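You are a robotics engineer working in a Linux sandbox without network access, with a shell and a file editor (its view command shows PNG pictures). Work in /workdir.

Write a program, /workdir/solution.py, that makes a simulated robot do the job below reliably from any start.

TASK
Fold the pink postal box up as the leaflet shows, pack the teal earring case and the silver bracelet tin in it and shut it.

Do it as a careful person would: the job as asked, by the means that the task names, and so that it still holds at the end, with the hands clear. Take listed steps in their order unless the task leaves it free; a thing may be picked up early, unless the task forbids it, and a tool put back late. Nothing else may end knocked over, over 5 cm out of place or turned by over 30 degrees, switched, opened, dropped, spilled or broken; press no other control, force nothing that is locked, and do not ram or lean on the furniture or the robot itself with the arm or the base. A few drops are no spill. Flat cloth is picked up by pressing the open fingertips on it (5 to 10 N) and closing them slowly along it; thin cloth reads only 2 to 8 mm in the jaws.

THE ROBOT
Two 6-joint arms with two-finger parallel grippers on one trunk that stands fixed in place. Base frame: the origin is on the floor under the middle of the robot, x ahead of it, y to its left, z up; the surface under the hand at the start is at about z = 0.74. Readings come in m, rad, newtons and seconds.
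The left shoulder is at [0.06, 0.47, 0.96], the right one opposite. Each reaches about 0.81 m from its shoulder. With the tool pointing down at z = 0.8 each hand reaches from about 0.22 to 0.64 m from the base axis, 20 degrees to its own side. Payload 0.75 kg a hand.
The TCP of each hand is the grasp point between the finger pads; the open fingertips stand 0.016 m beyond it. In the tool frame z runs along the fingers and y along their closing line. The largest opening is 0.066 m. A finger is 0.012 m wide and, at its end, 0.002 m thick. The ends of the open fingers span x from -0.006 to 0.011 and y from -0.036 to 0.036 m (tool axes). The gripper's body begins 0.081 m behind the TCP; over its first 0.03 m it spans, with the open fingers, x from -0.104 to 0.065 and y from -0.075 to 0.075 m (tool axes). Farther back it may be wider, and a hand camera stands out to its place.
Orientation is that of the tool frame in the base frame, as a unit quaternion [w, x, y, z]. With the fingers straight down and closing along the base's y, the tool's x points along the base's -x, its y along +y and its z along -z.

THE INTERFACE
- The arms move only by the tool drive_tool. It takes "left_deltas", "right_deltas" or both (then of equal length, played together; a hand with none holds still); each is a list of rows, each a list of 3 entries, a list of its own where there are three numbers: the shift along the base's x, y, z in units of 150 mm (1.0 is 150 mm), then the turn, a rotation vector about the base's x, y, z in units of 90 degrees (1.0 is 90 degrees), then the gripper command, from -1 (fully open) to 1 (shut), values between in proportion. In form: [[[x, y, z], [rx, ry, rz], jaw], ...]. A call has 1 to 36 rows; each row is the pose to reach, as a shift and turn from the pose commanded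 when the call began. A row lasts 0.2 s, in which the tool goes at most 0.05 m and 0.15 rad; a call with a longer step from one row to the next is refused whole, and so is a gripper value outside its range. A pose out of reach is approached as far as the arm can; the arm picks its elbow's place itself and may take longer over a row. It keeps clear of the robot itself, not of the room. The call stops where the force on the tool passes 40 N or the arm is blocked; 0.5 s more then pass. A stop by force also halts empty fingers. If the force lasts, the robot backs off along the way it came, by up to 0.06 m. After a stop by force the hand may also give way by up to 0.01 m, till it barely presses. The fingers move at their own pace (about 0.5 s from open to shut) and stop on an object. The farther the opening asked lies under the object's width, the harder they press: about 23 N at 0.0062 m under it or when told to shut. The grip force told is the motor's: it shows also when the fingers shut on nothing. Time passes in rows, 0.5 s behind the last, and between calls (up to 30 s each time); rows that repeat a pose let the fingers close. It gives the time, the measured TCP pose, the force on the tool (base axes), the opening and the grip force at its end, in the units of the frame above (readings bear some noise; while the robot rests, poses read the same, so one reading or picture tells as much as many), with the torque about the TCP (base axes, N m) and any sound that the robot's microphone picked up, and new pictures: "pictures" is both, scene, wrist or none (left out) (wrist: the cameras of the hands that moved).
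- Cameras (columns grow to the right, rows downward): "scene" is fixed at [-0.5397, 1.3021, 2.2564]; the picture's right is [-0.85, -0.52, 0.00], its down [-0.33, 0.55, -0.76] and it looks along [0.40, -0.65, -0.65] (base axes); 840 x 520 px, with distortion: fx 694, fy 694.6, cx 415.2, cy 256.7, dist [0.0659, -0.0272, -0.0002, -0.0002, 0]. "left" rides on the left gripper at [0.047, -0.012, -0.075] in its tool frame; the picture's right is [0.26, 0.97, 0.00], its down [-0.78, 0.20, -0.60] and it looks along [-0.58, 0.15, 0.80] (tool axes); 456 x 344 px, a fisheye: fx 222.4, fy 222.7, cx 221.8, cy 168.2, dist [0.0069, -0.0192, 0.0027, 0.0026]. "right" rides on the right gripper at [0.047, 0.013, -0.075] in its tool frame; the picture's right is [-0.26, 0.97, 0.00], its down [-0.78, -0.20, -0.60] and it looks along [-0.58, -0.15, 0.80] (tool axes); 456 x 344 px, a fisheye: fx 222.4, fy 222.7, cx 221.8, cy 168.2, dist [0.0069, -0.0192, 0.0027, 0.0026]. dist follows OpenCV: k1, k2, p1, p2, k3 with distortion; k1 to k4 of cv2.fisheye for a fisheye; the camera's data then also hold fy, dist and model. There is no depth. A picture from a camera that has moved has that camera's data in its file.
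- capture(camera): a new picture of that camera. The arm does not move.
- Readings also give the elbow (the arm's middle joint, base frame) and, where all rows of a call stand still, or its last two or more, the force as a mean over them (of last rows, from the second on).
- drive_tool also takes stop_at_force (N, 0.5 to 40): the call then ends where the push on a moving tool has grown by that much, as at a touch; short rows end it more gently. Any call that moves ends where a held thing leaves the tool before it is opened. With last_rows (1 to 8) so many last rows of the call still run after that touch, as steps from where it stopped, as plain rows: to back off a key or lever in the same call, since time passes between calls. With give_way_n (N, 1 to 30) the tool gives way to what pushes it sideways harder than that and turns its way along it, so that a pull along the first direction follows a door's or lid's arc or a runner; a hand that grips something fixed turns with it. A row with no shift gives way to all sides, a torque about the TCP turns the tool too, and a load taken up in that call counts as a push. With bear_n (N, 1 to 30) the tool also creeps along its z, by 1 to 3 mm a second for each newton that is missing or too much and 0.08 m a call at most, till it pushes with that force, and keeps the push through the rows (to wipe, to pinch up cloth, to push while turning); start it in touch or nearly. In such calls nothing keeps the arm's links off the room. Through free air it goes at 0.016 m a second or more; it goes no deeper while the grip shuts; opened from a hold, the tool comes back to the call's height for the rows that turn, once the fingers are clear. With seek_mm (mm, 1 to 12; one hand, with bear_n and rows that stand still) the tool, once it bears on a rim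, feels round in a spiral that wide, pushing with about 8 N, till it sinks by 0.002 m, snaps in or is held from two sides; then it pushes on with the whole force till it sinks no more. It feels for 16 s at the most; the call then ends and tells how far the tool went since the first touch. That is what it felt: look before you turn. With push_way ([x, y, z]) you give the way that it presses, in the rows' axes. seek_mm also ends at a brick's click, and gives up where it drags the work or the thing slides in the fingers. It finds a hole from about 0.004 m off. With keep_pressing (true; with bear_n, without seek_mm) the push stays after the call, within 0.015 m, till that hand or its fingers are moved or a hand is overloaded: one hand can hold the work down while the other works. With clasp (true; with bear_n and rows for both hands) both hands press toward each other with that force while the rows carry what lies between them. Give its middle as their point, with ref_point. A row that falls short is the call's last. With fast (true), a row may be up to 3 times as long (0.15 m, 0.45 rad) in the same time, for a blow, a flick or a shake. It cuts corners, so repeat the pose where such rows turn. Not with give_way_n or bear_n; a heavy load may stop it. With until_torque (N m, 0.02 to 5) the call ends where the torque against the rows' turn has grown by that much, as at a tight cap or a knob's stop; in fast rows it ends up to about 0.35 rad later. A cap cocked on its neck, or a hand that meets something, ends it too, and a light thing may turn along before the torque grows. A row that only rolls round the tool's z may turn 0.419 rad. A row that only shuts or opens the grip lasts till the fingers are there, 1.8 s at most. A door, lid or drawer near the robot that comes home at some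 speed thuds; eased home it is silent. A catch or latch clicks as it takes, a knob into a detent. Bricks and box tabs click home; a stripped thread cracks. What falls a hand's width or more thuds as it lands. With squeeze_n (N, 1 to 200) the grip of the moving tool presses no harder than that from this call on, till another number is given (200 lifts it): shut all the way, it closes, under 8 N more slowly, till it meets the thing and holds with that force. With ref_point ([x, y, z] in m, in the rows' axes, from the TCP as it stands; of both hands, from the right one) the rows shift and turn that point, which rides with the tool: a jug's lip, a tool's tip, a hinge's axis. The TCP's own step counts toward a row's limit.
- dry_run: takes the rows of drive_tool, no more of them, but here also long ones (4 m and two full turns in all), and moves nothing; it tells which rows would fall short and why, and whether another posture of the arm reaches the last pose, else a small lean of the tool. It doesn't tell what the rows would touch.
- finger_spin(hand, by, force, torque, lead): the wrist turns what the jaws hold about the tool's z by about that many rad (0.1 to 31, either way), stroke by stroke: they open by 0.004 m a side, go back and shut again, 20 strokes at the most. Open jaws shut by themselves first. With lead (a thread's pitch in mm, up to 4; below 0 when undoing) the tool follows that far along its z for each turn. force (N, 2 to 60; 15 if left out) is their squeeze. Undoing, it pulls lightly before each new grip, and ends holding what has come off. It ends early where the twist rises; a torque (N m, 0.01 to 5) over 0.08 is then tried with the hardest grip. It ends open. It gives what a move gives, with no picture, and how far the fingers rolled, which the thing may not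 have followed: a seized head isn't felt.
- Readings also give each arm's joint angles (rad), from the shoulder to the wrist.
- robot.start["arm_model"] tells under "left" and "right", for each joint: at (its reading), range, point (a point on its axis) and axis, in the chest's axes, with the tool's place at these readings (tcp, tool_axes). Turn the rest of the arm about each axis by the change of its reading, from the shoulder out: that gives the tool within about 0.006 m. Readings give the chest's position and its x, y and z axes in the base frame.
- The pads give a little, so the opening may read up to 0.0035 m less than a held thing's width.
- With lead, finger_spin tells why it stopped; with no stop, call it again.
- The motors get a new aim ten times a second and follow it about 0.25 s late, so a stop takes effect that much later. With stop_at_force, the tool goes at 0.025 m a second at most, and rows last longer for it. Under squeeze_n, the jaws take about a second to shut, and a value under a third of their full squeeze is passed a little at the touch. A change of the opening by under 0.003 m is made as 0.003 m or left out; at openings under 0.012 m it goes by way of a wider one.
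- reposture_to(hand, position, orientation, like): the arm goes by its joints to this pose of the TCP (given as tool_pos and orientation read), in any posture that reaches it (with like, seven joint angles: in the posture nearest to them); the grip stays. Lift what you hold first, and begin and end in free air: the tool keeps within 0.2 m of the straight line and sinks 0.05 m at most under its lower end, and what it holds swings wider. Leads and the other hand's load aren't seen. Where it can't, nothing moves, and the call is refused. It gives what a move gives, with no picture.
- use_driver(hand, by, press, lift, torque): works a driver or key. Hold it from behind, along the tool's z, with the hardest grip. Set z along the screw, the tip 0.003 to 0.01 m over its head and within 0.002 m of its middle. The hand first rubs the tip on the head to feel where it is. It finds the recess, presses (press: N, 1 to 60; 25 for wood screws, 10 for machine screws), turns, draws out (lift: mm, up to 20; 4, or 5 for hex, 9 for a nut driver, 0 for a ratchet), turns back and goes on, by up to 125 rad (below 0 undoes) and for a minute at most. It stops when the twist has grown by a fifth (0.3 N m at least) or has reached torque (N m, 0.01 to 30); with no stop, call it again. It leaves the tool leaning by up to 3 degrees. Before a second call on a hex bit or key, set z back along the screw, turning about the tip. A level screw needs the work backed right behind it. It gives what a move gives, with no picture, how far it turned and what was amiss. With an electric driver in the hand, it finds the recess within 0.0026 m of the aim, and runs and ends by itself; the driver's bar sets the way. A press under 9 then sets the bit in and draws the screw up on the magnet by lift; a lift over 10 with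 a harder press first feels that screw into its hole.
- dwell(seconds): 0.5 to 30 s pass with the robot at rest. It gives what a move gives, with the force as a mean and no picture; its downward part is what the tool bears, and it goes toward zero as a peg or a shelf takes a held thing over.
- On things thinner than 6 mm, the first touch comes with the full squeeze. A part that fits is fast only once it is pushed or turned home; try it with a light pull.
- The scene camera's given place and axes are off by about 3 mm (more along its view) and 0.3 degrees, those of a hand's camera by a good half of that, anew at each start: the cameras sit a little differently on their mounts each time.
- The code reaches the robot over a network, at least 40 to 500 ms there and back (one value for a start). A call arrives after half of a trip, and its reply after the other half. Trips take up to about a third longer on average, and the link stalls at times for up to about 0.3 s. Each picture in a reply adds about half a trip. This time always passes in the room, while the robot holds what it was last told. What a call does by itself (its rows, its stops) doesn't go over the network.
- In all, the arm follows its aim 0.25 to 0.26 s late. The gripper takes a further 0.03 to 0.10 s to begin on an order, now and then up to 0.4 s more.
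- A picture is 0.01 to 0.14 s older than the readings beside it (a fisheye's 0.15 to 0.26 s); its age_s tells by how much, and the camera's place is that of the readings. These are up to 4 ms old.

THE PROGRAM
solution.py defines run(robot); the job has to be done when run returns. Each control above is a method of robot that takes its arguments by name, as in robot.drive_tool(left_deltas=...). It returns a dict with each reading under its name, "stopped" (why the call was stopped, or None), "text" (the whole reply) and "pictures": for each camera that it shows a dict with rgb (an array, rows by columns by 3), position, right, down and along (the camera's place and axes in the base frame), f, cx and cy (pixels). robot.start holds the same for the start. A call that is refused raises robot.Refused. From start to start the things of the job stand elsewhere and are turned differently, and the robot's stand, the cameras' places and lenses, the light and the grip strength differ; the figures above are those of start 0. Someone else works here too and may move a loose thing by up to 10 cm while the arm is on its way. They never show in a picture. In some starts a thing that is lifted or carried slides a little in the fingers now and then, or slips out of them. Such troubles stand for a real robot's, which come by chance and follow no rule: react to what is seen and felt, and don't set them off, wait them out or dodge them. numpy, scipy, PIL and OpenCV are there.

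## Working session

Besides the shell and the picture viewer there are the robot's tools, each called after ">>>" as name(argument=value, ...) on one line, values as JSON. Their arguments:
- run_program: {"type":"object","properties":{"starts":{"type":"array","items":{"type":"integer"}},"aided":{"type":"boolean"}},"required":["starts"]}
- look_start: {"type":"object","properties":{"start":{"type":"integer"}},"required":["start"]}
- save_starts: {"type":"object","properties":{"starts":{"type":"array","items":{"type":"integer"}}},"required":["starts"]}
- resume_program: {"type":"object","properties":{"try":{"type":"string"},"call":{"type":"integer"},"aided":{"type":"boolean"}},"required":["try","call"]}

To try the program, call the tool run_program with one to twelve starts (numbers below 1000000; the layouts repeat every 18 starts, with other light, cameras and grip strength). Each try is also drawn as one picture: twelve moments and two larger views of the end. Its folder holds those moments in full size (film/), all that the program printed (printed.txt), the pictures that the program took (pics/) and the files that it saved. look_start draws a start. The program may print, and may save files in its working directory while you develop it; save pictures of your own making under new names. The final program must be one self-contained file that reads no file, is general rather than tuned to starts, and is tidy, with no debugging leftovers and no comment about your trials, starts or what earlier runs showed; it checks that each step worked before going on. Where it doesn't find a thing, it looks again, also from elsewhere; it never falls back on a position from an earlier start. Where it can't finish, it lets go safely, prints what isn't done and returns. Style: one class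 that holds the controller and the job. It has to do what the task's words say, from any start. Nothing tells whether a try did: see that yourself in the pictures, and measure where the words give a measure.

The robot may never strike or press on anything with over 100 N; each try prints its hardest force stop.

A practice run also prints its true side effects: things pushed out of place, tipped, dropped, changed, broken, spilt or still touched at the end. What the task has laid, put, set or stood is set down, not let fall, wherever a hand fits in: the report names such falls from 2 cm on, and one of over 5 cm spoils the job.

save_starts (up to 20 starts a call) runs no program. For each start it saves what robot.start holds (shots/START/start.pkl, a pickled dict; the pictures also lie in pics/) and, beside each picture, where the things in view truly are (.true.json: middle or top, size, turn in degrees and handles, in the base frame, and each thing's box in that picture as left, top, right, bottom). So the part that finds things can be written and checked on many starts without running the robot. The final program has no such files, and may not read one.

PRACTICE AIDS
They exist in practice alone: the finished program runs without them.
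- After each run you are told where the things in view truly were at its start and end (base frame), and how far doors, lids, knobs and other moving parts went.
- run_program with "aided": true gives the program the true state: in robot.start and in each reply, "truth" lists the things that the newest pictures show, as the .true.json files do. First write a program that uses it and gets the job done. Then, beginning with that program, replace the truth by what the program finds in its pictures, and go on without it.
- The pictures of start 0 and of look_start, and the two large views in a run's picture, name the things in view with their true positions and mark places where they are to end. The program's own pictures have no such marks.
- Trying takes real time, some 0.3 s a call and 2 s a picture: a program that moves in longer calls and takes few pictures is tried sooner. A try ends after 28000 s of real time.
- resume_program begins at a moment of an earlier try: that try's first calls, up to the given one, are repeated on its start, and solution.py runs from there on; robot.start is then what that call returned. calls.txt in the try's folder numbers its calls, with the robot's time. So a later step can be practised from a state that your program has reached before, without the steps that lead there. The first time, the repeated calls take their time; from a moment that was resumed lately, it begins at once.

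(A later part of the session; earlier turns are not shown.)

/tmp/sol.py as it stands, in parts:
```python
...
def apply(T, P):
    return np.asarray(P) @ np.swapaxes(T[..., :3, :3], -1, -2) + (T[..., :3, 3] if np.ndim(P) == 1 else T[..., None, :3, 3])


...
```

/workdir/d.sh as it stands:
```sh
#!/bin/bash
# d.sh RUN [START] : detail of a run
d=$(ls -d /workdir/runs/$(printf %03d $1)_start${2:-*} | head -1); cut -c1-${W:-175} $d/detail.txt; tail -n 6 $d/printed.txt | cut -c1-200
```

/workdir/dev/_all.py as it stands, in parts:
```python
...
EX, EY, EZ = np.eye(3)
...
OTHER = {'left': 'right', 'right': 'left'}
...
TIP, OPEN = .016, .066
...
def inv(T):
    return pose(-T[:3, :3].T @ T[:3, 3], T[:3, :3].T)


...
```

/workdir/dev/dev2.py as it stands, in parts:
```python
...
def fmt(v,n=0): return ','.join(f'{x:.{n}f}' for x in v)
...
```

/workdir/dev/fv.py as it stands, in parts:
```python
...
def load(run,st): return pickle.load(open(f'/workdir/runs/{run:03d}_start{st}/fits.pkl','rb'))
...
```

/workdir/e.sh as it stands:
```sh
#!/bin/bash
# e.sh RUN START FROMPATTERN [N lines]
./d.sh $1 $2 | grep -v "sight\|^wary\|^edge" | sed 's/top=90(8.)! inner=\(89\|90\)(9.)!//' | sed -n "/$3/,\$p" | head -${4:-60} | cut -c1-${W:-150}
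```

>>> run_program(starts=[24,22,28,30,19,25], aided=true)

```text
start 24: the program ran to its end; ended at 1630 s after 521 calls; force stops 0; side effects: none; picture: runs/089_start24/film.png
truly, at the start (base frame, m): pink postal box middle [0.3, 0.159, 0.741], turned -137.0 degrees; teal earring case middle [0.567, -0.157, 0.757], turned -50.0 degrees; pink postal box inside top [0.301, 0.157, 0.743], turned -137.0 degrees; silver bracelet tin middle [0.642, -0.107, 0.757], turned -56.0 degrees; pink postal box left side middle [0.384, 0.238, 0.741], turned to -0.0 degrees (shut 90.0, open 0.0); pink postal box left back ear middle [0.444, 0.174, 0.741], turned to 0.0 degrees (shut 90.0, open 0.0); pink postal box left front ear middle [0.324, 0.302, 0.741], turned to -0.0 degrees (shut 90.0, open 0.0); pink postal box back wall middle [0.362, 0.093, 0.741], turned to -0.0 degrees (shut 90.0, open 0.0); pink postal box front wall middle [0.238, 0.225, 0.741], turned to -0.0 degrees (shut 90.0, open 0.0); pink postal box wall top middle [0.215, 0.248, 0.741], turned to -0.0 degrees (shut 90.0, open 0.0); pink postal box inner wall middle [0.193, 0.271, 0.741], turned to -0.0 degrees (shut 90.0, open 0.0); pink postal box left lid wing middle [0.498, 0.099, 0.741], turned to 0.0 degrees (shut 90.0, open 0.0); pink postal box lid middle [0.421, 0.031, 0.741], turned to -0.0 degrees (shut 90.0, open 0.0); pink postal box right side middle [0.216, 0.079, 0.741], turned to -0.0 degrees (shut 90.0, open 0.0); pink postal box right back ear middle [0.276, 0.016, 0.741], turned to 0.0 degrees (shut 90.0, open 0.0); pink postal box right front ear middle [0.156, 0.143, 0.741], turned to -0.0 degrees (shut 90.0, open 0.0)
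truly, at the end (base frame, m): pink postal box inside top [0.429, 0.107, 0.743], turned 154.0 degrees; pink postal box wall top middle [0.455, 0.161, 0.8], turned to 81.3 degrees (shut 90.0, open 0.0); pink postal box right side middle [0.352, 0.145, 0.771], turned to 89.8 degrees (shut 90.0, open 0.0); pink postal box right lid wing middle [0.355, 0.138, 0.775], turned to 93.4 degrees (shut 90.0, open 0.0); pink postal box front wall middle [0.457, 0.164, 0.771], turned to 89.6 degrees (shut 90.0, open 0.0); pink postal box inner wall middle [0.454, 0.157, 0.772], turned to 97.9 degrees (shut 90.0, open 0.0); pink postal box lid middle [0.427, 0.102, 0.796], turned to 95.3 degrees (shut 90.0, open 0.0)
truly, parts that move: pink postal box left side turns from 90 (shut) to 0 (open) degrees: -0 at the start, -0 to 151.5 on the way, 90 at the end; pink postal box left back ear turns from 90 (shut) to 0 (open) degrees: 0 at the start, -46 to 154.4 on the way, 89.5 at the end; pink postal box left front ear turns from 90 (shut) to 0 (open) degrees: -0 at the start, -46 to 151.3 on the way, 89.6 at the end; pink postal box back wall turns from 90 (shut) to 0 (open) degrees: -0 at the start, -1.3 to 90.5 on the way, 88 at the end; pink postal box front wall turns from 90 (shut) to 0 (open) degrees: -0 at the start, -0.1 to 90.5 on the way, 89.6 at the end; pink postal box wall top turns from 90 (shut) to 0 (open) degrees: -0 at the start, -0 to 97.6 on the way, 81.3 at the end; pink postal box inner wall turns from 90 (shut) to 0 (open) degrees: -0 at the start, -0 to 109.9 on the way, 97.9 at the end; pink postal box left lid wing turns from 90 (shut) to 0 (open) degrees: 0 at the start, 0 to 168.4 on the way, 95.6 at the end
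turning an ear in: the arm fell short
locking the inner wall: the box is not where it was
The box is folded, packed and shut.

start 22: the program ran to its end; ended at 1593 s after 518 calls; force stops 0; side effects: none; picture: runs/089_start22/film.png
truly, at the start (base frame, m): pink postal box middle [0.321, 0.15, 0.741], turned -161.0 degrees; teal earring case middle [0.659, -0.179, 0.757], turned 65.0 degrees; pink postal box inside top [0.322, 0.148, 0.743], turned -161.0 degrees; silver bracelet tin middle [0.583, -0.132, 0.757], turned 59.0 degrees; pink postal box left side middle [0.431, 0.188, 0.741], turned to -0.0 degrees (shut 90.0, open 0.0); pink postal box left front ear middle [0.402, 0.27, 0.741], turned to -0.0 degrees (shut 90.0, open 0.0); pink postal box front wall middle [0.292, 0.235, 0.741], turned to -0.0 degrees (shut 90.0, open 0.0); pink postal box left back ear middle [0.459, 0.105, 0.741], turned to 0.0 degrees (shut 90.0, open 0.0); pink postal box back wall middle [0.351, 0.064, 0.741], turned to -0.0 degrees (shut 90.0, open 0.0); pink postal box wall top middle [0.281, 0.266, 0.741], turned to -0.0 degrees (shut 90.0, open 0.0); pink postal box inner wall middle [0.271, 0.296, 0.741], turned to -0.0 degrees (shut 90.0, open 0.0); pink postal box right side middle [0.212, 0.112, 0.741], turned to -0.0 degrees (shut 90.0, open 0.0); pink postal box left lid wing middle [0.477, 0.014, 0.741], turned to 0.0 degrees (shut 90.0, open 0.0); pink postal box lid middle [0.379, -0.017, 0.741], turned to -0.0 degrees (shut 90.0, open 0.0); pink postal box right front ear middle [0.184, 0.195, 0.741], turned to -0.0 degrees (shut 90.0, open 0.0); pink postal box right back ear middle [0.241, 0.029, 0.741], turned to 0.0 degrees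 (shut 90.0, open 0.0)
truly, at the end (base frame, m): pink postal box inside top [0.33, 0.096, 0.743], turned -150.0 degrees; leaflet middle [0.592, 0.387, 0.873], turned -34.0 degrees; pink postal box wall top middle [0.299, 0.148, 0.8], turned to 82.5 degrees (shut 90.0, open 0.0); pink postal box front wall middle [0.298, 0.151, 0.771], turned to 89.6 degrees (shut 90.0, open 0.0); pink postal box inner wall middle [0.301, 0.145, 0.772], turned to 96.8 degrees (shut 90.0, open 0.0); pink postal box lid flap middle [0.303, 0.141, 0.769], turned to 84.8 degrees (shut 90.0, open 0.0); pink postal box left side middle [0.403, 0.141, 0.771], turned to 91.1 degrees (shut 90.0, open 0.0); pink postal box left lid wing middle [0.399, 0.132, 0.776], turned to 99.0 degrees (shut 90.0, open 0.0); pink postal box lid middle [0.332, 0.091, 0.796], turned to 95.0 degrees (shut 90.0, open 0.0)
truly, parts that move: pink postal box left side turns from 90 (shut) to 0 (open) degrees: -0 at the start, -0 to 153.4 on the way, 91.1 at the end; pink postal box left front ear turns from 90 (shut) to 0 (open) degrees: -0 at the start, -53.5 to 150.7 on the way, 89.6 at the end; pink postal box front wall turns from 90 (shut) to 0 (open) degrees: -0 at the start, -0.1 to 90.5 on the way, 89.6 at the end; pink postal box left back ear turns from 90 (shut) to 0 (open) degrees: 0 at the start, -53.4 to 153.2 on the way, 89.5 at the end; pink postal box back wall turns from 90 (shut) to 0 (open) degrees: -0 at the start, -0.7 to 90.5 on the way, 88 at the end; pink postal box wall top turns from 90 (shut) to 0 (open) degrees: -0 at the start, -0.1 to 98.3 on the way, 82.5 at the end; pink postal box inner wall turns from 90 (shut) to 0 (open) degrees: -0 at the start, -0.1 to 109.5 on the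 way, 96.8 at the end; pink postal box right side turns from 90 (shut) to 0 (open) degrees: -0 at the start, -0 to 155.1 on the way, 89.9 at the end
The box is folded, packed and shut.

start 28: the program ran to its end; ended at 1436 s after 486 calls; force stops 1, the hardest at 50 N; side effects: none; picture: runs/089_start28/film.png
truly, at the start (base frame, m): pink postal box middle [0.374, 0.208, 0.741], turned -169.0 degrees; teal earring case middle [0.648, -0.132, 0.757], turned 81.0 degrees; pink postal box inside top [0.374, 0.207, 0.743], turned -169.0 degrees; silver bracelet tin middle [0.562, -0.108, 0.757], turned 75.0 degrees; leaflet middle [0.628, 0.37, 0.873], turned -62.0 degrees; pink postal box left front ear middle [0.47, 0.317, 0.741], turned to -0.0 degrees (shut 90.0, open 0.0); pink postal box front wall middle [0.356, 0.297, 0.741], turned to -0.0 degrees (shut 90.0, open 0.0); pink postal box wall top middle [0.35, 0.329, 0.741], turned to -0.0 degrees (shut 90.0, open 0.0); pink postal box inner wall middle [0.343, 0.36, 0.741], turned to -0.0 degrees (shut 90.0, open 0.0); pink postal box left side middle [0.487, 0.231, 0.741], turned to -0.0 degrees (shut 90.0, open 0.0); pink postal box right front ear middle [0.243, 0.271, 0.741], turned to -0.0 degrees (shut 90.0, open 0.0); pink postal box left back ear middle [0.504, 0.145, 0.741], turned to 0.0 degrees (shut 90.0, open 0.0); pink postal box back wall middle [0.392, 0.119, 0.741], turned to -0.0 degrees (shut 90.0, open 0.0); pink postal box right side middle [0.26, 0.185, 0.741], turned to -0.0 degrees (shut 90.0, open 0.0); pink postal box right back ear middle [0.278, 0.1, 0.741], turned to 0.0 degrees (shut 90.0, open 0.0); pink postal box left lid wing middle [0.51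, 0.053, 0.741], turned to 0.0 degrees (shut 90.0, open 0.0)
truly, at the end (base frame, m): pink postal box middle [0.355, 0.057, 0.741], turned -172.0 degrees; pink postal box inside top [0.355, 0.055, 0.743], turned -172.0 degrees; leaflet middle [0.628, 0.37, 0.873], turned -62.0 degrees; pink postal box wall top middle [0.347, 0.115, 0.8], turned to 81.1 degrees (shut 90.0, open 0.0); pink postal box front wall middle [0.347, 0.118, 0.771], turned to 89.6 degrees (shut 90.0, open 0.0); pink postal box inner wall middle [0.348, 0.111, 0.772], turned to 98.1 degrees (shut 90.0, open 0.0); pink postal box lid flap middle [0.349, 0.106, 0.772], turned to 86.4 degrees (shut 90.0, open 0.0)
truly, parts that move: pink postal box left front ear turns from 90 (shut) to 0 (open) degrees: -0 at the start, -44 to 152.9 on the way, 89.6 at the end; pink postal box front wall turns from 90 (shut) to 0 (open) degrees: -0 at the start, -0.1 to 90.5 on the way, 89.6 at the end; pink postal box wall top turns from 90 (shut) to 0 (open) degrees: -0 at the start, -0 to 98.4 on the way, 81.1 at the end; pink postal box inner wall turns from 90 (shut) to 0 (open) degrees: -0 at the start, -0 to 110.1 on the way, 98.1 at the end; pink postal box left side turns from 90 (shut) to 0 (open) degrees: -0 at the start, -0 to 151 on the way, 89.9 at the end; pink postal box right front ear turns from 90 (shut) to 0 (open) degrees: -0 at the start, -61 to 152.8 on the way, 89.6 at the end; pink postal box left back ear turns from 90 (shut) to 0 (open) degrees: 0 at the start, -44 to 148.6 on the way, 89.5 at the end; pink postal box back wall turns from 90 (shut) to 0 (open) degrees: -0 at the start, -1.2 to 90.4 on the way, 87.9 at the end
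locking the inner wall: stopped in row 6 (right hand): the force on the tool passed its limit at 50 N (the readings are from after the stop); the commanded pose is now the measured one
The box is folded, packed and shut.

start 30: the program ran to its end; ended at 1212 s after 398 calls; force stops 2, the hardest at 40 N; side effects: none; picture: runs/089_start30/film.png
truly, at the start (base frame, m): pink postal box middle [0.322, 0.154, 0.741], turned -112.0 degrees; teal earring case middle [0.597, -0.185, 0.757], turned -98.0 degrees; pink postal box inside top [0.324, 0.154, 0.743], turned -112.0 degrees; silver bracelet tin middle [0.685, -0.207, 0.757], turned -104.0 degrees; pink postal box back wall middle [0.407, 0.121, 0.741], turned to -0.0 degrees (shut 90.0, open 0.0); pink postal box right side middle [0.28, 0.047, 0.741], turned to -0.0 degrees (shut 90.0, open 0.0); pink postal box right back ear middle [0.361, 0.015, 0.741], turned to 0.0 degrees (shut 90.0, open 0.0); pink postal box front wall middle [0.238, 0.188, 0.741], turned to -0.0 degrees (shut 90.0, open 0.0); pink postal box lid middle [0.486, 0.09, 0.741], turned to -0.0 degrees (shut 90.0, open 0.0); pink postal box right front ear middle [0.198, 0.079, 0.741], turned to -0.0 degrees (shut 90.0, open 0.0); pink postal box right lid wing middle [0.451, -0.007, 0.741], turned to 0.0 degrees (shut 90.0, open 0.0); pink postal box left side middle [0.365, 0.262, 0.741], turned to -0.0 degrees (shut 90.0, open 0.0); pink postal box left back ear middle [0.446, 0.23, 0.741], turned to 0.0 degrees (shut 90.0, open 0.0); pink postal box wall top middle [0.208, 0.2, 0.741], turned to -0.0 degrees (shut 90.0, open 0.0); pink postal box left lid wing middle [0.527, 0.184, 0.741], turned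 to 0.0 degrees (shut 90.0, open 0.0); pink postal box inner wall middle [0.178, 0.211, 0.741], turned to -0.0 degrees (shut 90.0, open 0.0)
truly, at the end (base frame, m): pink postal box middle [0.342, 0.003, 0.741], turned -164.0 degrees; teal earring case middle [0.597, -0.185, 0.757], turned -98.0 degrees; pink postal box inside top [0.342, 0.001, 0.743], turned -164.0 degrees; silver bracelet tin middle [0.685, -0.207, 0.757], turned -104.0 degrees; leaflet middle [0.568, 0.332, 0.873], turned -32.0 degrees; pink postal box lid flap middle [0.412, -0.244, 0.742], turned to -0.0 degrees (shut 90.0, open 0.0); pink postal box right lid wing middle [0.291, -0.197, 0.742], turned to 0.2 degrees (shut 90.0, open 0.0); pink postal box wall top middle [0.315, 0.096, 0.791], turned to 56.5 degrees (shut 90.0, open 0.0); pink postal box lid middle [0.39, -0.167, 0.742], turned to -0.3 degrees (shut 90.0, open 0.0)
truly, parts that move: pink postal box back wall turns from 90 (shut) to 0 (open) degrees: -0 at the start, -0.4 to 0.4 on the way, 0.2 at the end; pink postal box right side turns from 90 (shut) to 0 (open) degrees: -0 at the start, -1.6 to 154.9 on the way, 90.3 at the end; pink postal box right back ear turns from 90 (shut) to 0 (open) degrees: 0 at the start, -57.5 to 152 on the way, 88.7 at the end; pink postal box front wall turns from 90 (shut) to 0 (open) degrees: -0 at the start, -0.1 to 90.6 on the way, 52 at the end; pink postal box lid turns from 90 (shut) to 0 (open) degrees: -0 at the start, -0.3 to 0.2 on the way, -0.3 at the end; pink postal box right front ear turns from 90 (shut) to 0 (open) degrees: -0 at the start, -57.5 to 155.2 on the way, 89.6 at the end; pink postal box right lid wing turns from 90 (shut) to 0 (open) degrees: 0 at the start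, 0 to 0.3 on the way, 0.2 at the end; pink postal box left side turns from 90 (shut) to 0 (open) degrees: -0 at the start, -0 to 152 on the way, 87.5 at the end
raising a side: stopped in row 6 (right hand): the force on the tool passed its limit at 40 N (the readings are from after the stop); the commanded pose is now the measured one
locking the inner wall: stopped in row 3 (left hand): the force on the tool passed its limit at 40 N (the readings are from after the stop); the commanded pose is now the measured one
locking the inner wall: the arms keep stopping
Given up: locking the inner wall did not work. Not done: locking the inner wall, raising a wing, raising a wing, raising the flap, raising the back wall, packing the earring case, packing the bracelet tin, shutting the lid

start 19: the program ran to its end; ended at 1728 s after 527 calls; force stops 0; side effects: none; picture: runs/089_start19/film.png
truly, at the start (base frame, m): pink postal box middle [0.433, 0.057, 0.741], turned -162.0 degrees; teal earring case middle [0.404, -0.387, 0.757], turned 26.0 degrees; pink postal box inside top [0.433, 0.056, 0.743], turned -162.0 degrees; silver bracelet tin middle [0.373, -0.303, 0.757], turned 20.0 degrees; pink postal box right side middle [0.323, 0.022, 0.741], turned to -0.0 degrees (shut 90.0, open 0.0); pink postal box right front ear middle [0.296, 0.105, 0.741], turned to -0.0 degrees (shut 90.0, open 0.0); pink postal box right back ear middle [0.349, -0.061, 0.741], turned to 0.0 degrees (shut 90.0, open 0.0); pink postal box front wall middle [0.405, 0.144, 0.741], turned to -0.0 degrees (shut 90.0, open 0.0); pink postal box back wall middle [0.46, -0.029, 0.741], turned to -0.0 degrees (shut 90.0, open 0.0); grey order pad middle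 [0.388, -0.345, 0.744], turned 20.0 degrees; pink postal box wall top middle [0.395, 0.175, 0.741], turned to -0.0 degrees (shut 90.0, open 0.0); pink postal box inner wall middle [0.386, 0.205, 0.741], turned to -0.0 degrees (shut 90.0, open 0.0); pink postal box right lid wing middle [0.389, -0.145, 0.741], turned to 0.0 degrees (shut 90.0, open 0.0); pink postal box left side middle [0.543, 0.092, 0.741], turned to -0.0 degrees (shut 90.0, open 0.0); pink postal box lid middle [0.486, -0.111, 0.741], turned to -0.0 degrees (shut 90.0, open 0.0); pink postal box left front ear middle [0.516, 0.176, 0.741], turned to -0.0 degrees (shut 90.0, open 0.0)
truly, at the end (base frame, m): pink postal box inside top [0.334, 0.063, 0.743], turned -142.0 degrees; grey order pad middle [0.388, -0.345, 0.744], turned 20.0 degrees; pink postal box wall top middle [0.297, 0.11, 0.8], turned to 82.6 degrees (shut 90.0, open 0.0); pink postal box front wall middle [0.295, 0.113, 0.771], turned to 89.6 degrees (shut 90.0, open 0.0); pink postal box inner wall middle [0.299, 0.107, 0.772], turned to 96.7 degrees (shut 90.0, open 0.0)
truly, parts that move: pink postal box right side turns from 90 (shut) to 0 (open) degrees: -0 at the start, -0 to 149.8 on the way, 89.8 at the end; pink postal box right front ear turns from 90 (shut) to 0 (open) degrees: -0 at the start, -40.4 to 150.8 on the way, 89.6 at the end; pink postal box right back ear turns from 90 (shut) to 0 (open) degrees: 0 at the start, -40.3 to 157.2 on the way, 89.5 at the end; pink postal box front wall turns from 90 (shut) to 0 (open) degrees: -0 at the start, -0.1 to 90.5 on the way, 89.6 at the end; pink postal box back wall turns from 90 (shut) to 0 (open) degrees: -0 at the start, -0.6 to 90.5 on the way, 88 at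 the end; pink postal box wall top turns from 90 (shut) to 0 (open) degrees: -0 at the start, -0.1 to 97.5 on the way, 82.6 at the end; pink postal box inner wall turns from 90 (shut) to 0 (open) degrees: -0 at the start, -0.1 to 108.2 on the way, 96.7 at the end; pink postal box right lid wing turns from 90 (shut) to 0 (open) degrees: 0 at the start, 0 to 165.3 on the way, 97 at the end
The box is folded, packed and shut.

start 25: the program ran to its end; ended at 1536 s after 557 calls; force stops 0; side effects: none; picture: runs/089_start25/film.png
truly, at the start (base frame, m): pink postal box middle [0.384, 0.035, 0.741], turned 152.0 degrees; teal earring case middle [0.444, -0.356, 0.757], turned 113.0 degrees; pink postal box inside top [0.383, 0.034, 0.743], turned 152.0 degrees; silver bracelet tin middle [0.358, -0.382, 0.757], turned 107.0 degrees; pink postal box right back ear middle [0.241, 0.012, 0.741], turned to 0.0 degrees (shut 90.0, open 0.0); pink postal box back wall middle [0.341, -0.045, 0.741], turned to -0.0 degrees (shut 90.0, open 0.0); pink postal box right side middle [0.282, 0.09, 0.741], turned to -0.0 degrees (shut 90.0, open 0.0); pink postal box right lid wing middle [0.209, -0.074, 0.741], turned to 0.0 degrees (shut 90.0, open 0.0); pink postal box lid middle [0.301, -0.12, 0.741], turned to -0.0 degrees (shut 90.0, open 0.0); pink postal box left back ear middle [0.444, -0.097, 0.741], turned to 0.0 degrees (shut 90.0, open 0.0); pink postal box right front ear middle [0.323, 0.167, 0.741], turned to -0.0 degrees (shut 90.0, open 0.0); pink postal box lid flap middle [0.263, -0.192, 0.741], turned to -0.0 degrees (shut 90.0, open 0.0); pink postal box front wall middle [0.427, 0.115, 0.741], turned to -0.0 degrees (shut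 90.0, open 0.0); pink postal box left lid wing middle [0.39, -0.171, 0.741], turned to 0.0 degrees (shut 90.0, open 0.0); pink postal box left side middle [0.486, -0.02, 0.741], turned to -0.0 degrees (shut 90.0, open 0.0); pink postal box wall top middle [0.442, 0.144, 0.741], turned to -0.0 degrees (shut 90.0, open 0.0)
truly, at the end (base frame, m): pink postal box inside top [0.366, 0.078, 0.743], turned -147.0 degrees; grey order pad middle [0.401, -0.369, 0.744], turned 107.0 degrees; pink postal box wall top middle [0.333, 0.129, 0.8], turned to 80.4 degrees (shut 90.0, open 0.0); pink postal box front wall middle [0.331, 0.131, 0.771], turned to 89.6 degrees (shut 90.0, open 0.0); pink postal box inner wall middle [0.335, 0.125, 0.772], turned to 98.8 degrees (shut 90.0, open 0.0); pink postal box lid flap middle [0.338, 0.122, 0.769], turned to 84.7 degrees (shut 90.0, open 0.0); pink postal box left side middle [0.438, 0.127, 0.771], turned to 89.9 degrees (shut 90.0, open 0.0)
truly, parts that move: pink postal box right back ear turns from 90 (shut) to 0 (open) degrees: 0 at the start, -42.7 to 156.5 on the way, 89.5 at the end; pink postal box back wall turns from 90 (shut) to 0 (open) degrees: -0 at the start, -0.8 to 90.5 on the way, 88 at the end; pink postal box right side turns from 90 (shut) to 0 (open) degrees: -0 at the start, -0 to 150.7 on the way, 89.9 at the end; pink postal box right lid wing turns from 90 (shut) to 0 (open) degrees: 0 at the start, 0 to 165.3 on the way, 92.9 at the end; pink postal box lid turns from 90 (shut) to 0 (open) degrees: -0 at the start, -0.2 to 95.4 on the way, 95.1 at the end; pink postal box left back ear turns from 90 (shut) to 0 (open) degrees: 0 at the start, -27.2 to 153.5 on the way, 89.5 at the end; pink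 postal box right front ear turns from 90 (shut) to 0 (open) degrees: -0 at the start, -42.7 to 155.9 on the way, 89.6 at the end; pink postal box lid flap turns from 90 (shut) to 0 (open) degrees: -0 at the start, -0 to 114.7 on the way, 84.7 at the end
The box is folded, packed and shut.
```

```bash
cd /workdir; ./d.sh 89 30 | grep -v "sight\|^wary" | sed -n '/== raising a side/,/== turning an ear/p' | head -50 | cut -c1-150; echo ...; ./e.sh 89 30 "== lifting the inner" 90
```

```text
== raising a side #23 t=114 real=58
plan left 1.1 at 0.32,0.16,249
  stroke 20,17,0,1 hold 54,-20 z -0.5,-0.4,-0.7
  look #25 r sh 0.82 n 46 err -0,-8,1,0.4 
  look #29 l sh 0.84 n 77 err -2,-9,0,0.5 
edge #32 [-0.3  0.6] 9
  look #35 l sh 0.91 n 109 err -2,-11,1,0.6 s-=32(32)
reached #38 147 0 -1,5,9
reached #39 153 4 0,3,8
  inspect #45  sh 0.95 n 358 err -2,-8,0,0.2 s-=87(87) eF-=-25(-24) eB-=-23(-24)
== raising a side #45 t=173 real=89
slide #45 left 0.0 by -0.02,-0.12,-24
  look #47 l sh 0.83 n 85 err -3,-8,-0,0.5 
  inspect #56  sh 0.91 n 324 err 1,-6,0,0.5 
plan right 4.7 at 0.30,0.04,225
  stroke 40,10,45,-1 hold -63,-24 z -0.2,0.1,-1.0
  look #58 l sh 0.90 n 80 err -0,-7,-0,0.8 
  look #61 r sh 0.59 n 26 err 1,-6,-0,0.1 
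edge #66 [-0.5 -2.5] 9
  look #69 r sh 0.81 n 25 err 3,-3,-0,0.1 s+=18(12)!
   >> 72 stopped in row 6 (right hand): the force on the tool passed its limit at 40 N (the readings are from after the stop); the commanded pose is n
RECOVER 72 None []
  inspect #83  sh 0.82 n 245 err 2,-5,0,-0.2 s+=14(14) eF+=0(-0) eB+=-7(0)!
== raising a side #83 t=278 real=150
slide #83 left 0.2 by 0.08,0.03,-72
  look #85 l sh 0.83 n 90 err -1,-6,-0,0.5 
  inspect #93  sh 0.83 n 300 err 5,-4,0,0.2 eB+=-6(0)!
plan left 2.6 at 0.39,0.09,157
  stroke 0,10,-45,1 hold -9,38 z 0.3,-0.5,-0.8
  look #95 r sh 0.94 n 47 err 4,-2,1,0.2 
  look #100 l sh 0.80 n 71 err 6,-3,-1,0.2 
reached #103 145 0 -6,6,7
reached #104 151 5 -2,2,7
reached #105 153 7 -4,2,6
  inspect #112  sh 0.89 n 270 err 6,-2,0,0.2 s+=91(91) eF+=-31(-31) eB+=-30(-31)
== turning an ear in #112 t=374 real=201
...
== lifting the inner wall #204 t=673 real=403
plan left 0.0 at 0.37,0.05,156
  stroke 0,10,0,1 hold 0,25 z 0.1,-0.2,-1.0
  look #205 r sh 0.78 n 122 err 5,-2,1,0.1 
  look #208 l sh 0.73 n 40 err 6,-4,0,0.5 
  look #214 l sh 0.58 n 30 err 7,-4,-0,-0.3 top=7(12)! inner=7(3)!
  inspect #220  sh 0.89 n 500 err 5,-3,0,0.2 top=9(12) inner=9(3)! eF+=93(89) eF-=92(89)
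== locking the inner wall #220 t=726 real=436
slide #220 left 0.0 by 0.02,-0.06,24
  look #222 l sh 0.82 n 152 err 6,-3,1,0.4 
  inspect #230  sh 0.79 n 448 err 5,-6,0,0.2 top=8(12) inner=8(3)!
slide #230 left 0.3 by -0.06,0.03,24
  look #232 l sh 0.69 n 120 err 5,-6,-0,0.0 
  inspect #241  sh 0.83 n 459 err 2,-5,0,0.0 top=7(12)! inner=7(3)!
plan left 2.8 at 0.33,0.02,203
  stroke -15,0,-30,1 hold 0,34 z 0.1,-0.6,-0.8
  look #243 r sh 0.88 n 139 err 3,-5,0,0.1 
  look #246 l sh 0.87 n 156 err 3,-5,-1,0.6 
   >> 248 stopped in row 3 (left hand): the force on the tool passed its limit at 40 N (the readings are from after the stop); the commanded pose is n
RECOVER 248 None []
  inspect #260  sh 0.91 n 344 err 3,-6,0,0.4 front=4(0) top=3(12)! inner=3(3)
== locking the inner wall #260 t=845 real=512
plan left 6.1 at 0.32,0.02,204
  stroke -30,0,-30,1 hold 4,36 z 0.1,-0.6,-0.8
  look #263 r sh 0.79 n 71 err 5,-5,-0,-0.1 
  look #268 l sh 0.88 n 148 err 3,-5,-1,-0.3 
   >> 285 stopped in row 2 (left hand): the held thing left the tool; the commanded pose is now the measured one
   >> 286 stopped (left hand): the held thing left the tool; the commanded pose is now the measured one
   >> 288 stopped (left hand): the held thing left the tool; the commanded pose is now the measured one
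   >> 289 stopped (left hand): the held thing left the tool; the commanded pose is now the measured one
   >> 291 stopped (left hand): the held thing left the tool; the commanded pose is now the measured one
RECOVER 291 None []
  inspect #303  sh 0.83 n 388 err 2,-6,0,0.7 front=52(51) top=33(57)! inner=33(7)!
== locking the inner wall #303 t=944 real=576
plan left 5.5 at 0.33,0.02,203
  stroke -30,0,-45,1 hold 6,17 z -0.1,-0.4,-0.9
  look #304 r sh 0.90 n 176 err 3,-6,1,0.3 
  look #308 l sh 0.73 n 65 err 2,-7,-0,0.6 
  inspect #331  sh 0.77 n 407 err 3,-7,0,0.4 front=50(52) top=50(58)! inner=50(43)!
== locking the inner wall #331 t=1016 real=627
plan left 5.3 at 0.33,0.02,201
  stroke -30,0,-45,1 hold 20,25 z -0.1,-0.1,-1.0
  look #334 r sh 0.76 n 120 err 1,-5,1,0.1 
  look #337 l sh 0.88 n 57 err 2,-5,1,0.4 
  inspect #360  sh 0.85 n 557 err 3,-7,0,-0.1 front=51(52) top=55(58) inner=55(50)!
== locking the inner wall #360 t=1104 real=682
plan left 5.3 at 0.33,0.01,199
  stroke -30,0,-45,1 hold 20,25 z -0.1,-0.1,-1.0
  look #362 r sh 0.69 n 110 err 2,-4,1,-0.1 
  look #365 l sh 0.85 n 57 err 3,-5,1,0.4 
  inspect #390  sh 0.83 n 380 err 3,-4,0,-0.4 front=54(52) top=57(56) inner=57(56)
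RECOVER 390 None []
END 398 t 1212.1 real 764
raising a side: stopped in row 6 (right hand): the force on the tool passed its limit at 40 N (the readings are from after the stop); the commanded po
locking the inner wall: stopped in row 3 (left hand): the force on the tool passed its limit at 40 N (the readings are from after the stop); the comma
locking the inner wall: the arms keep stopping
Given up: locking the inner wall did not work. Not done: locking the inner wall, raising a wing, raising a wing, raising the flap, raising the back wa
```

```bash
cd /workdir && grep -n "^desk\|^pad" runs/089_start30/detail.txt; cat > dev/fo.py <<'EOF'
import sys; sys.path.insert(0,'/workdir/dev')
from dev2 import *
run,start,h=int(sys.argv[1]),sys.argv[2],sys.argv[3]; h={'l':'left','r':'right'}[h]
log,_=pickle.load(open(f'/workdir/runs/{run:03d}_start{start}/log.pkl','rb'))
for rng in sys.argv[4:]:
    a,b=map(int,rng.split('-'))
    for name,_,r,e in log[1:]:
        if a<=e['n']<=b and name!='capture' and 'left_tool_pos' in r:
            B=e['box']; T=inv(B)@e['tool'][h]; C=inv(B)@e['cmd'][h]
            print(e['n'],name[:3],'tip',fmt(apply(T,EZ*TIP)*1e3),'z',fmt(T[:3,2],1),'w',round(r[h+'_grip_width']*1e3),'F',fmt(B[:3,:3].T@r[h+'_contact_force']),'Fo',fmt(B[:3,:3].T@r[OTHER[h]+'_contact_force']),'STOP'*bool(r['stopped']))
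EOF
python3 dev/fo.py 89 30 r 62-73; python3 dev/fo.py 89 30 l 246-249 269-291 309-328
```

```text
10:pad 0.655,-0.190 0.49 leaflet 0.536,0.266,-30 0.56
28:pad 0.640,-0.195 0.50 leaflet 0.515,0.266,-33 0.60
29:desk #23 [0.537 0.21 ] 45.0 0.12
62 dri tip 119,39,11 z -0.1,-0.7,-0.7 w 66 F 1,0,-1 Fo -0,-1,24 
63 dri tip 114,39,19 z -0.1,-0.7,-0.7 w 66 F -1,-0,0 Fo -1,-1,24 
64 dri tip 118,39,15 z -0.1,-0.7,-0.7 w 66 F -1,-1,-2 Fo 0,-2,23 
65 dri tip 118,41,1 z -0.1,-0.7,-0.7 w 66 F -3,-0,-3 Fo -1,-1,24 
66 dri tip 111,44,1 z -0.1,-0.7,-0.7 w 66 F 11,2,4 Fo -1,-1,24 
67 dri tip 95,45,31 z -0.1,-0.7,-0.7 w 66 F 32,5,5 Fo -3,-2,27 
68 dri tip 134,40,33 z -0.1,-0.7,-0.7 w 66 F 3,-1,0 Fo -2,-2,27 
70 dri tip 124,39,9 z -0.1,-0.7,-0.7 w 66 F 3,-1,1 Fo -3,-1,27 
71 dri tip 101,38,26 z -0.1,-0.7,-0.7 w 66 F 13,4,-1 Fo -3,-2,25 
72 dri tip 91,37,23 z -0.0,-0.7,-0.7 w 66 F -7,-0,-5 Fo -4,-4,10 STOP
73 rep tip 93,37,23 z -0.0,-0.7,-0.7 w 66 F -7,-0,-5 Fo 1,3,1 
246 dri tip -17,-195,71 z 0.5,0.5,-0.7 w 0 F -2,-0,-2 Fo -4,-3,21 
247 dri tip -15,-195,2 z 0.5,0.6,-0.7 w 0 F 0,-4,4 Fo -4,-3,22 
248 dri tip -17,-188,5 z 0.5,0.6,-0.7 w 0 F -1,2,1 Fo 5,4,3 STOP
249 rep tip -16,-189,4 z 0.5,0.5,-0.7 w 0 F 1,-0,0 Fo 5,2,2 
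269 dri tip -29,-197,2 z 0.5,0.6,-0.7 w 0 F -0,-0,1 Fo -1,-1,23 
270 dri tip -30,-196,5 z 0.5,0.6,-0.7 w 0 F -0,2,1 Fo -1,-1,22 
271 dri tip -29,-184,2 z 0.5,0.6,-0.7 w 0 F 4,-11,8 Fo -0,-0,22 
272 dri tip -30,-177,19 z 0.5,0.5,-0.7 w 0 F 2,-13,-0 Fo -0,1,23 
273 dri tip -31,-164,40 z 0.5,0.6,-0.6 w 0 F -5,1,-4 Fo -0,-0,24 
274 dri tip -31,-152,59 z 0.5,0.6,-0.6 w 3 F 0,-3,-6 Fo -0,-1,22 
275 dri tip -31,-141,73 z 0.5,0.6,-0.6 w 17 F -0,-2,-7 Fo 1,-1,23 
276 dri tip -31,-126,83 z 0.5,0.6,-0.6 w 31 F -0,-3,-6 Fo -0,-1,23 
277 dri tip -31,-108,86 z 0.5,0.6,-0.6 w 44 F 3,-8,3 Fo -1,0,22 
278 dri tip -31,-89,88 z 0.5,0.6,-0.6 w 54 F 4,-8,2 Fo 0,-0,22 
279 dri tip -31,-64,87 z 0.5,0.6,-0.6 w 54 F 3,-7,1 Fo 1,-1,22 
280 dri tip -32,-52,78 z 0.5,0.6,-0.6 w 54 F 3,-7,5 Fo 0,0,23 
281 dri tip -31,-43,66 z 0.5,0.5,-0.7 w 54 F 3,-9,4 Fo -0,-1,23 
282 dri tip -32,-47,67 z 0.5,0.5,-0.7 w 39 F -4,5,0 Fo -0,0,22 
283 dri tip -32,-52,68 z 0.5,0.5,-0.7 w 27 F -3,5,0 Fo -0,0,23 
284 dri tip -33,-52,56 z 0.5,0.5,-0.7 w 25 F 3,-6,11 Fo 1,0,23 
285 dri tip -33,-52,49 z 0.5,0.5,-0.7 w 25 F 1,-1,4 Fo 1,2,2 STOP
286 rep tip -33,-52,49 z 0.5,0.5,-0.7 w 25 F 1,-1,1 Fo 1,-1,0 STOP
287 rep tip -33,-51,48 z 0.5,0.5,-0.7 w 25 F 0,-4,15 Fo -0,-1,-0 
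288 rep tip -32,-52,49 z 0.5,0.5,-0.7 w 25 F 0,-1,2 Fo 0,-1,-0 STOP
289 rep tip -33,-51,49 z 0.5,0.5,-0.7 w 26 F 2,-2,2 Fo 1,1,0 STOP
290 rep tip -33,-51,48 z 0.5,0.5,-0.7 w 25 F 1,-5,13 Fo 1,-0,1 
291 rep tip -32,-52,49 z 0.5,0.5,-0.7 w 26 F 0,-2,2 Fo 0,-0,-0 STOP
309 dri tip -31,-158,50 z 0.7,0.5,-0.5 w 56 F -3,2,-2 Fo -8,-4,18 
310 dri tip -30,-158,52 z 0.7,0.5,-0.5 w 56 F -1,-0,-2 Fo -7,-4,16 
311 dri tip -29,-94,52 z 0.7,0.5,-0.5 w 59 F 3,-5,4 Fo -6,-4,17 
312 dri tip -29,-86,53 z 0.7,0.5,-0.5 w 52 F 4,-6,4 Fo -7,-4,18 
313 dri tip -28,-80,55 z 0.7,0.5,-0.5 w 46 F 3,-5,3 Fo -5,-5,19 
314 dri tip -29,-63,65 z 0.7,0.5,-0.5 w 49 F 3,-6,1 Fo -7,-5,18 
315 dri tip -29,-43,65 z 0.7,0.4,-0.6 w 54 F 5,-9,2 Fo -6,-3,18 
316 dri tip -27,-49,63 z 0.7,0.4,-0.6 w 39 F -4,7,-3 Fo -5,-3,18 
317 dri tip -27,-55,63 z 0.7,0.4,-0.6 w 26 F -4,6,-4 Fo -4,-4,18 
318 dri tip -28,-56,53 z 0.7,0.4,-0.6 w 27 F 5,-9,11 Fo -7,-4,17 
319 dri tip -28,-52,47 z 0.7,0.4,-0.6 w 25 F 3,-5,14 Fo -6,-3,17 
320 dri tip -29,-49,41 z 0.7,0.2,-0.7 w 26 F 5,-13,11 Fo -5,-2,18 
321 dri tip -30,-45,35 z 0.7,0.0,-0.7 w 28 F 6,-20,25 Fo -4,-2,20 
322 dri tip -30,-49,35 z 0.7,0.0,-0.7 w 18 F 1,-5,7 Fo -4,-1,19 
323 dri tip -29,-49,34 z 0.7,0.0,-0.7 w 17 F -1,1,7 Fo -4,-2,20 
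324 dri tip -28,-49,34 z 0.7,0.0,-0.7 w 16 F 0,1,5 Fo -3,-2,20 
325 dri tip -28,-49,34 z 0.7,0.0,-0.7 w 16 F 5,-6,9 Fo -4,-1,19 
326 dri tip -29,-123,130 z 0.7,0.4,-0.6 w 64 F -0,-0,-4 Fo -3,-1,19 
327 dri tip -29,-123,131 z 0.7,0.4,-0.6 w 64 F -0,-1,-4 Fo -1,1,-4 
328 dri tip -29,-123,131 z 0.7,0.4,-0.6 w 64 F 0,-0,-4 Fo 1,2,-1 
```

View /workdir/runs/089_start30/film.png

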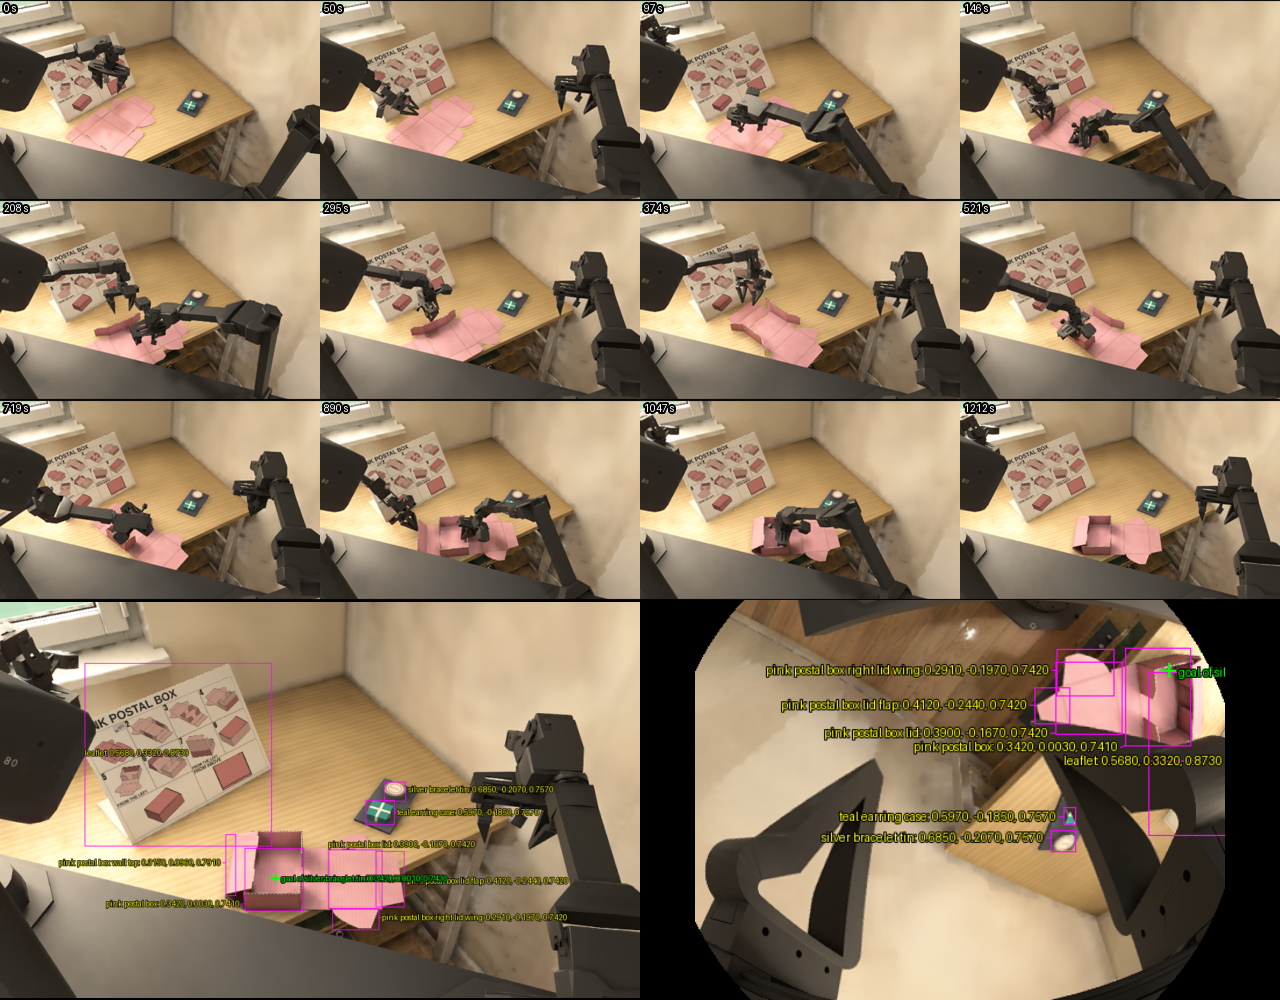

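```bash
cd /workdir && ./e.sh 89 28 "== lifting the inner" 36; echo; ./d.sh 89 24 | grep -B8 -A8 "short by" | grep -v "^wary" | cut -c1-190 | head -24; ./e.sh 89 24 "== locking" 28
```

```text
== lifting the inner wall #193 t=625 real=361
plan left 0.2 at 0.39,0.09,167
  stroke 0,10,0,1 hold 0,24 z -0.1,-0.4,-0.9
  look #194 r sh 0.86 n 128 err 3,-3,0,-0.2 
  look #199 l sh 0.70 n 45 err 5,-4,-0,0.0 
  look #207 l sh 0.69 n 36 err 2,-4,-0,0.1 top=8(15)! inner=8(1)!
  route #211 cost 10.0
  inspect #214  sh 0.87 n 252 err 4,-5,0,0.1 top=8(15)! inner=8(1)!
== locking the inner wall #214 t=677 real=394
slide #214 left 0.0 by -0.04,-0.00,12
  route #214 cost 10.0
  look #216 l sh 0.88 n 142 err 5,-5,-0,-0.3 
  inspect #226  sh 0.93 n 431 err 3,-5,0,-0.1 top=9(15)! inner=9(1)!
plan left 4.7 at 0.35,0.08,178
  stroke -30,0,-15,1 hold 24,37 z 0.4,-0.7,-0.6
  look #228 r sh 0.91 n 97 err 3,-4,0,-0.3 
   >> 231 stopped in row 6 (right hand): the force on the tool passed its limit at 50 N (the readings are from after the stop); the commanded pose is 
RECOVER 231 None []
  inspect #241  sh 0.83 n 521 err 4,-5,0,0.1 top=9(15)! inner=9(1)!
== locking the inner wall #241 t=748 real=438
plan left 3.4 at 0.35,0.08,178
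  stroke -30,0,-15,1 hold 23,30 z 0.4,-0.7,-0.6
  look #243 r sh 0.74 n 133 err 4,-4,1,0.3 
  look #246 l sh 0.69 n 112 err 2,-4,3,-0.4 
  stroke 0 hold 61,-54 z -0.2,-0.3,-0.9
  look #271 r sh 0.92 n 79 err 3,-6,-1,-0.2 
   >> 276 heard: click, click
  inspect #286  sh 0.82 n 530 err 4,-7,0,0.5 
== raising a wing #286 t=851 real=504
slide #286 left 0.0 by 0.04,-0.00,-12
  look #289 l sh 0.82 n 53 err 4,-6,0,-0.0 
  inspect #298  sh 0.79 n 503 err 4,-5,0,0.2 
plan right 1.6 at 0.39,0.08,165
  stroke -20,10,-45,1 hold 21,140 z 0.1,0.4,-0.9
  look #300 l sh 0.83 n 92 err 4,-4,1,-0.3 
  look #303 r sh 0.81 n 82 err 3,-5,1,0.7 

  inspect #92  sh 0.93 n 413 err -2,-3,0,0.6 s+=86(87) eF+=-20(-20) eB+=-20(-20)
== turning an ear in #92 t=321 real=160
slide #92 left 0.0 by 0.02,-0.09,-12
  look #94 l sh 0.90 n 130 err -1,-3,0,0.9 
  inspect #102  sh 0.91 n 404 err -2,-5,0,0.5 
plan right 0.4 at 0.38,0.04,140
  stroke 0,0,8,-1 hold -50,-30 z -0.1,0.2,-1.0
  look #104 l sh 0.93 n 76 err -1,-5,-0,0.7 
   >> 108 right hand out of reach, approached as far as the arm can: row 25 (row 25: the arm would meet the other arm; short by 0.024 m and 0.0 rad)
RECOVER 108 None []
  inspect #117  sh 0.89 n 312 err -2,-5,0,0.6 
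== turning an ear in #117 t=399 real=199
plan left 1.7 at 0.38,0.05,141
  stroke 0,0,16,1 hold -24,-0 z 0.4,-0.1,-0.9
== locking the inner wall #234 t=786 real=436
plan left 4.0 at 0.40,0.07,163
  stroke -15,0,-15,1 hold 23,30 z 0.4,-0.7,-0.6
  look #236 r sh 0.09 n 7 err -122,6,0,-29.1 
other #236 0.09 538 [-0.128  0.06 ]
RECOVER 236 None []
  inspect #246  sh 0.87 n 387 err -5,-1,0,0.5 top=9(15)! inner=9(0)!
== locking the inner wall #246 t=817 real=461
slide #246 left 0.0 by 0.06,0.03,0
  look #249 l sh 0.87 n 134 err -5,-1,-0,0.6 
  inspect #258  sh 0.90 n 454 err -6,-1,0,0.5 top=9(15)! inner=9(0)! eF-=91(88)
plan left 1.6 at 0.35,0.08,193
  stroke -30,0,-30,1 hold -0,34 z -0.1,-0.6,-0.8
  look #260 r sh 0.93 n 132 err -4,-2,-0,0.8 
  look #263 l sh 0.86 n 156 err -2,-2,-1,0.5 
  stroke 0 hold 41,-54 z -0.2,-0.3,-0.9
  look #286 r sh 0.87 n 39 err -2,-4,-0,0.7 
   >> 290 heard: click, click
  inspect #299  sh 0.84 n 447 err -4,-2,0,0.7 
== raising a wing #299 t=957 real=543
slide #299 left 0.0 by -0.00,0.03,0
  look #301 l sh 0.83 n 47 err -2,-2,-0,0.4 
  inspect #310  sh 0.87 n 480 err -4,-2,0,0.6 
plan right 1.4 at 0.35,0.11,192
  stroke -20,3,-15,1 hold 42,143 z -0.5,0.2,-0.8
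  look #312 l sh 0.82 n 180 err -4,-1,1,0.8 
  look #317 r sh 0.83 n 52 err -5,-4,1,0.6 
  look #324 r sh 0.81 n 47 err -2,-4,-0,1.4 w-=35(36)
```

```bash
cd /workdir && for s in 24 22 28 30 19 25; do echo "$s: $(grep '^==' runs/089_start$s/detail.txt | awk '{printf "%s ", substr($2,1,2) substr($4,1,4)}') | plans $(grep '^plan' runs/089_start$s/detail.txt | awk '{printf "%s ", $3}') | slides $(grep -c '^slide' runs/089_start$s/detail.txt) | $(grep END runs/089_start$s/detail.txt)"; done
```

```text
24: raside raside tuear tuear tuear tuear tuear liinne loinne loinne rawing rawing raflap raback paearr pabrac shlid  | plans 1.5 2.0 0.4 1.7 0.8 0.5 0.7 0.1 4.0 1.6 1.4 1.5 2.6 1.1 0.0 0.4 0.2  | slides 8 | END 520 t 1629.4 real 997
22: raside raside tuear tuear tuear tuear liinne loinne rawing rawing raflap raback paearr pabrac shlid  | plans 2.0 1.7 0.5 0.9 2.5 1.3 0.0 8.3 0.9 1.2 3.0 0.6 0.5 0.5 0.5  | slides 9 | END 518 t 1592.8 real 1004
28: raside raside tuear tuear tuear tuear liinne loinne loinne rawing rawing raflap raback paearr pabrac shlid  | plans 1.4 1.7 0.8 0.2 2.5 0.7 0.2 4.7 3.4 1.6 1.2 3.1 3.9 0.0 1.3 0.1  | slides 6 | END 486 t 1436.2 real 916
30: raside raside raside tuear tuear tuear tuear liinne loinne loinne loinne loinne loinne  | plans 1.1 4.7 2.6 3.2 0.7 1.4 0.5 0.0 2.8 6.1 5.5 5.3 5.3  | slides 5 | END 398 t 1212.1 real 764
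19: raside raside raside raside raside tuear tuear tuear tuear liinne loinne rawing rawing raflap raback paearr pabrac shlid  | plans 1.9 1.7 1.9 2.7 2.7 1.3 2.7 0.7 0.4 0.4 1.5 0.7 1.6 2.7 0.5 1.6 0.1 0.8  | slides 4 | END 527 t 1727.6 real 1120
25: raside raside tuear tuear tuear tuear liinne loinne loinne loinne rawing rawing raflap raback paearr pabrac shlid  | plans 1.9 2.2 1.3 0.2 1.3 0.2 0.0 2.6 3.2 3.0 0.5 0.6 3.4 1.8 1.6 1.5 0.8  | slides 4 | END 557 t 1535.5 real 1055
```

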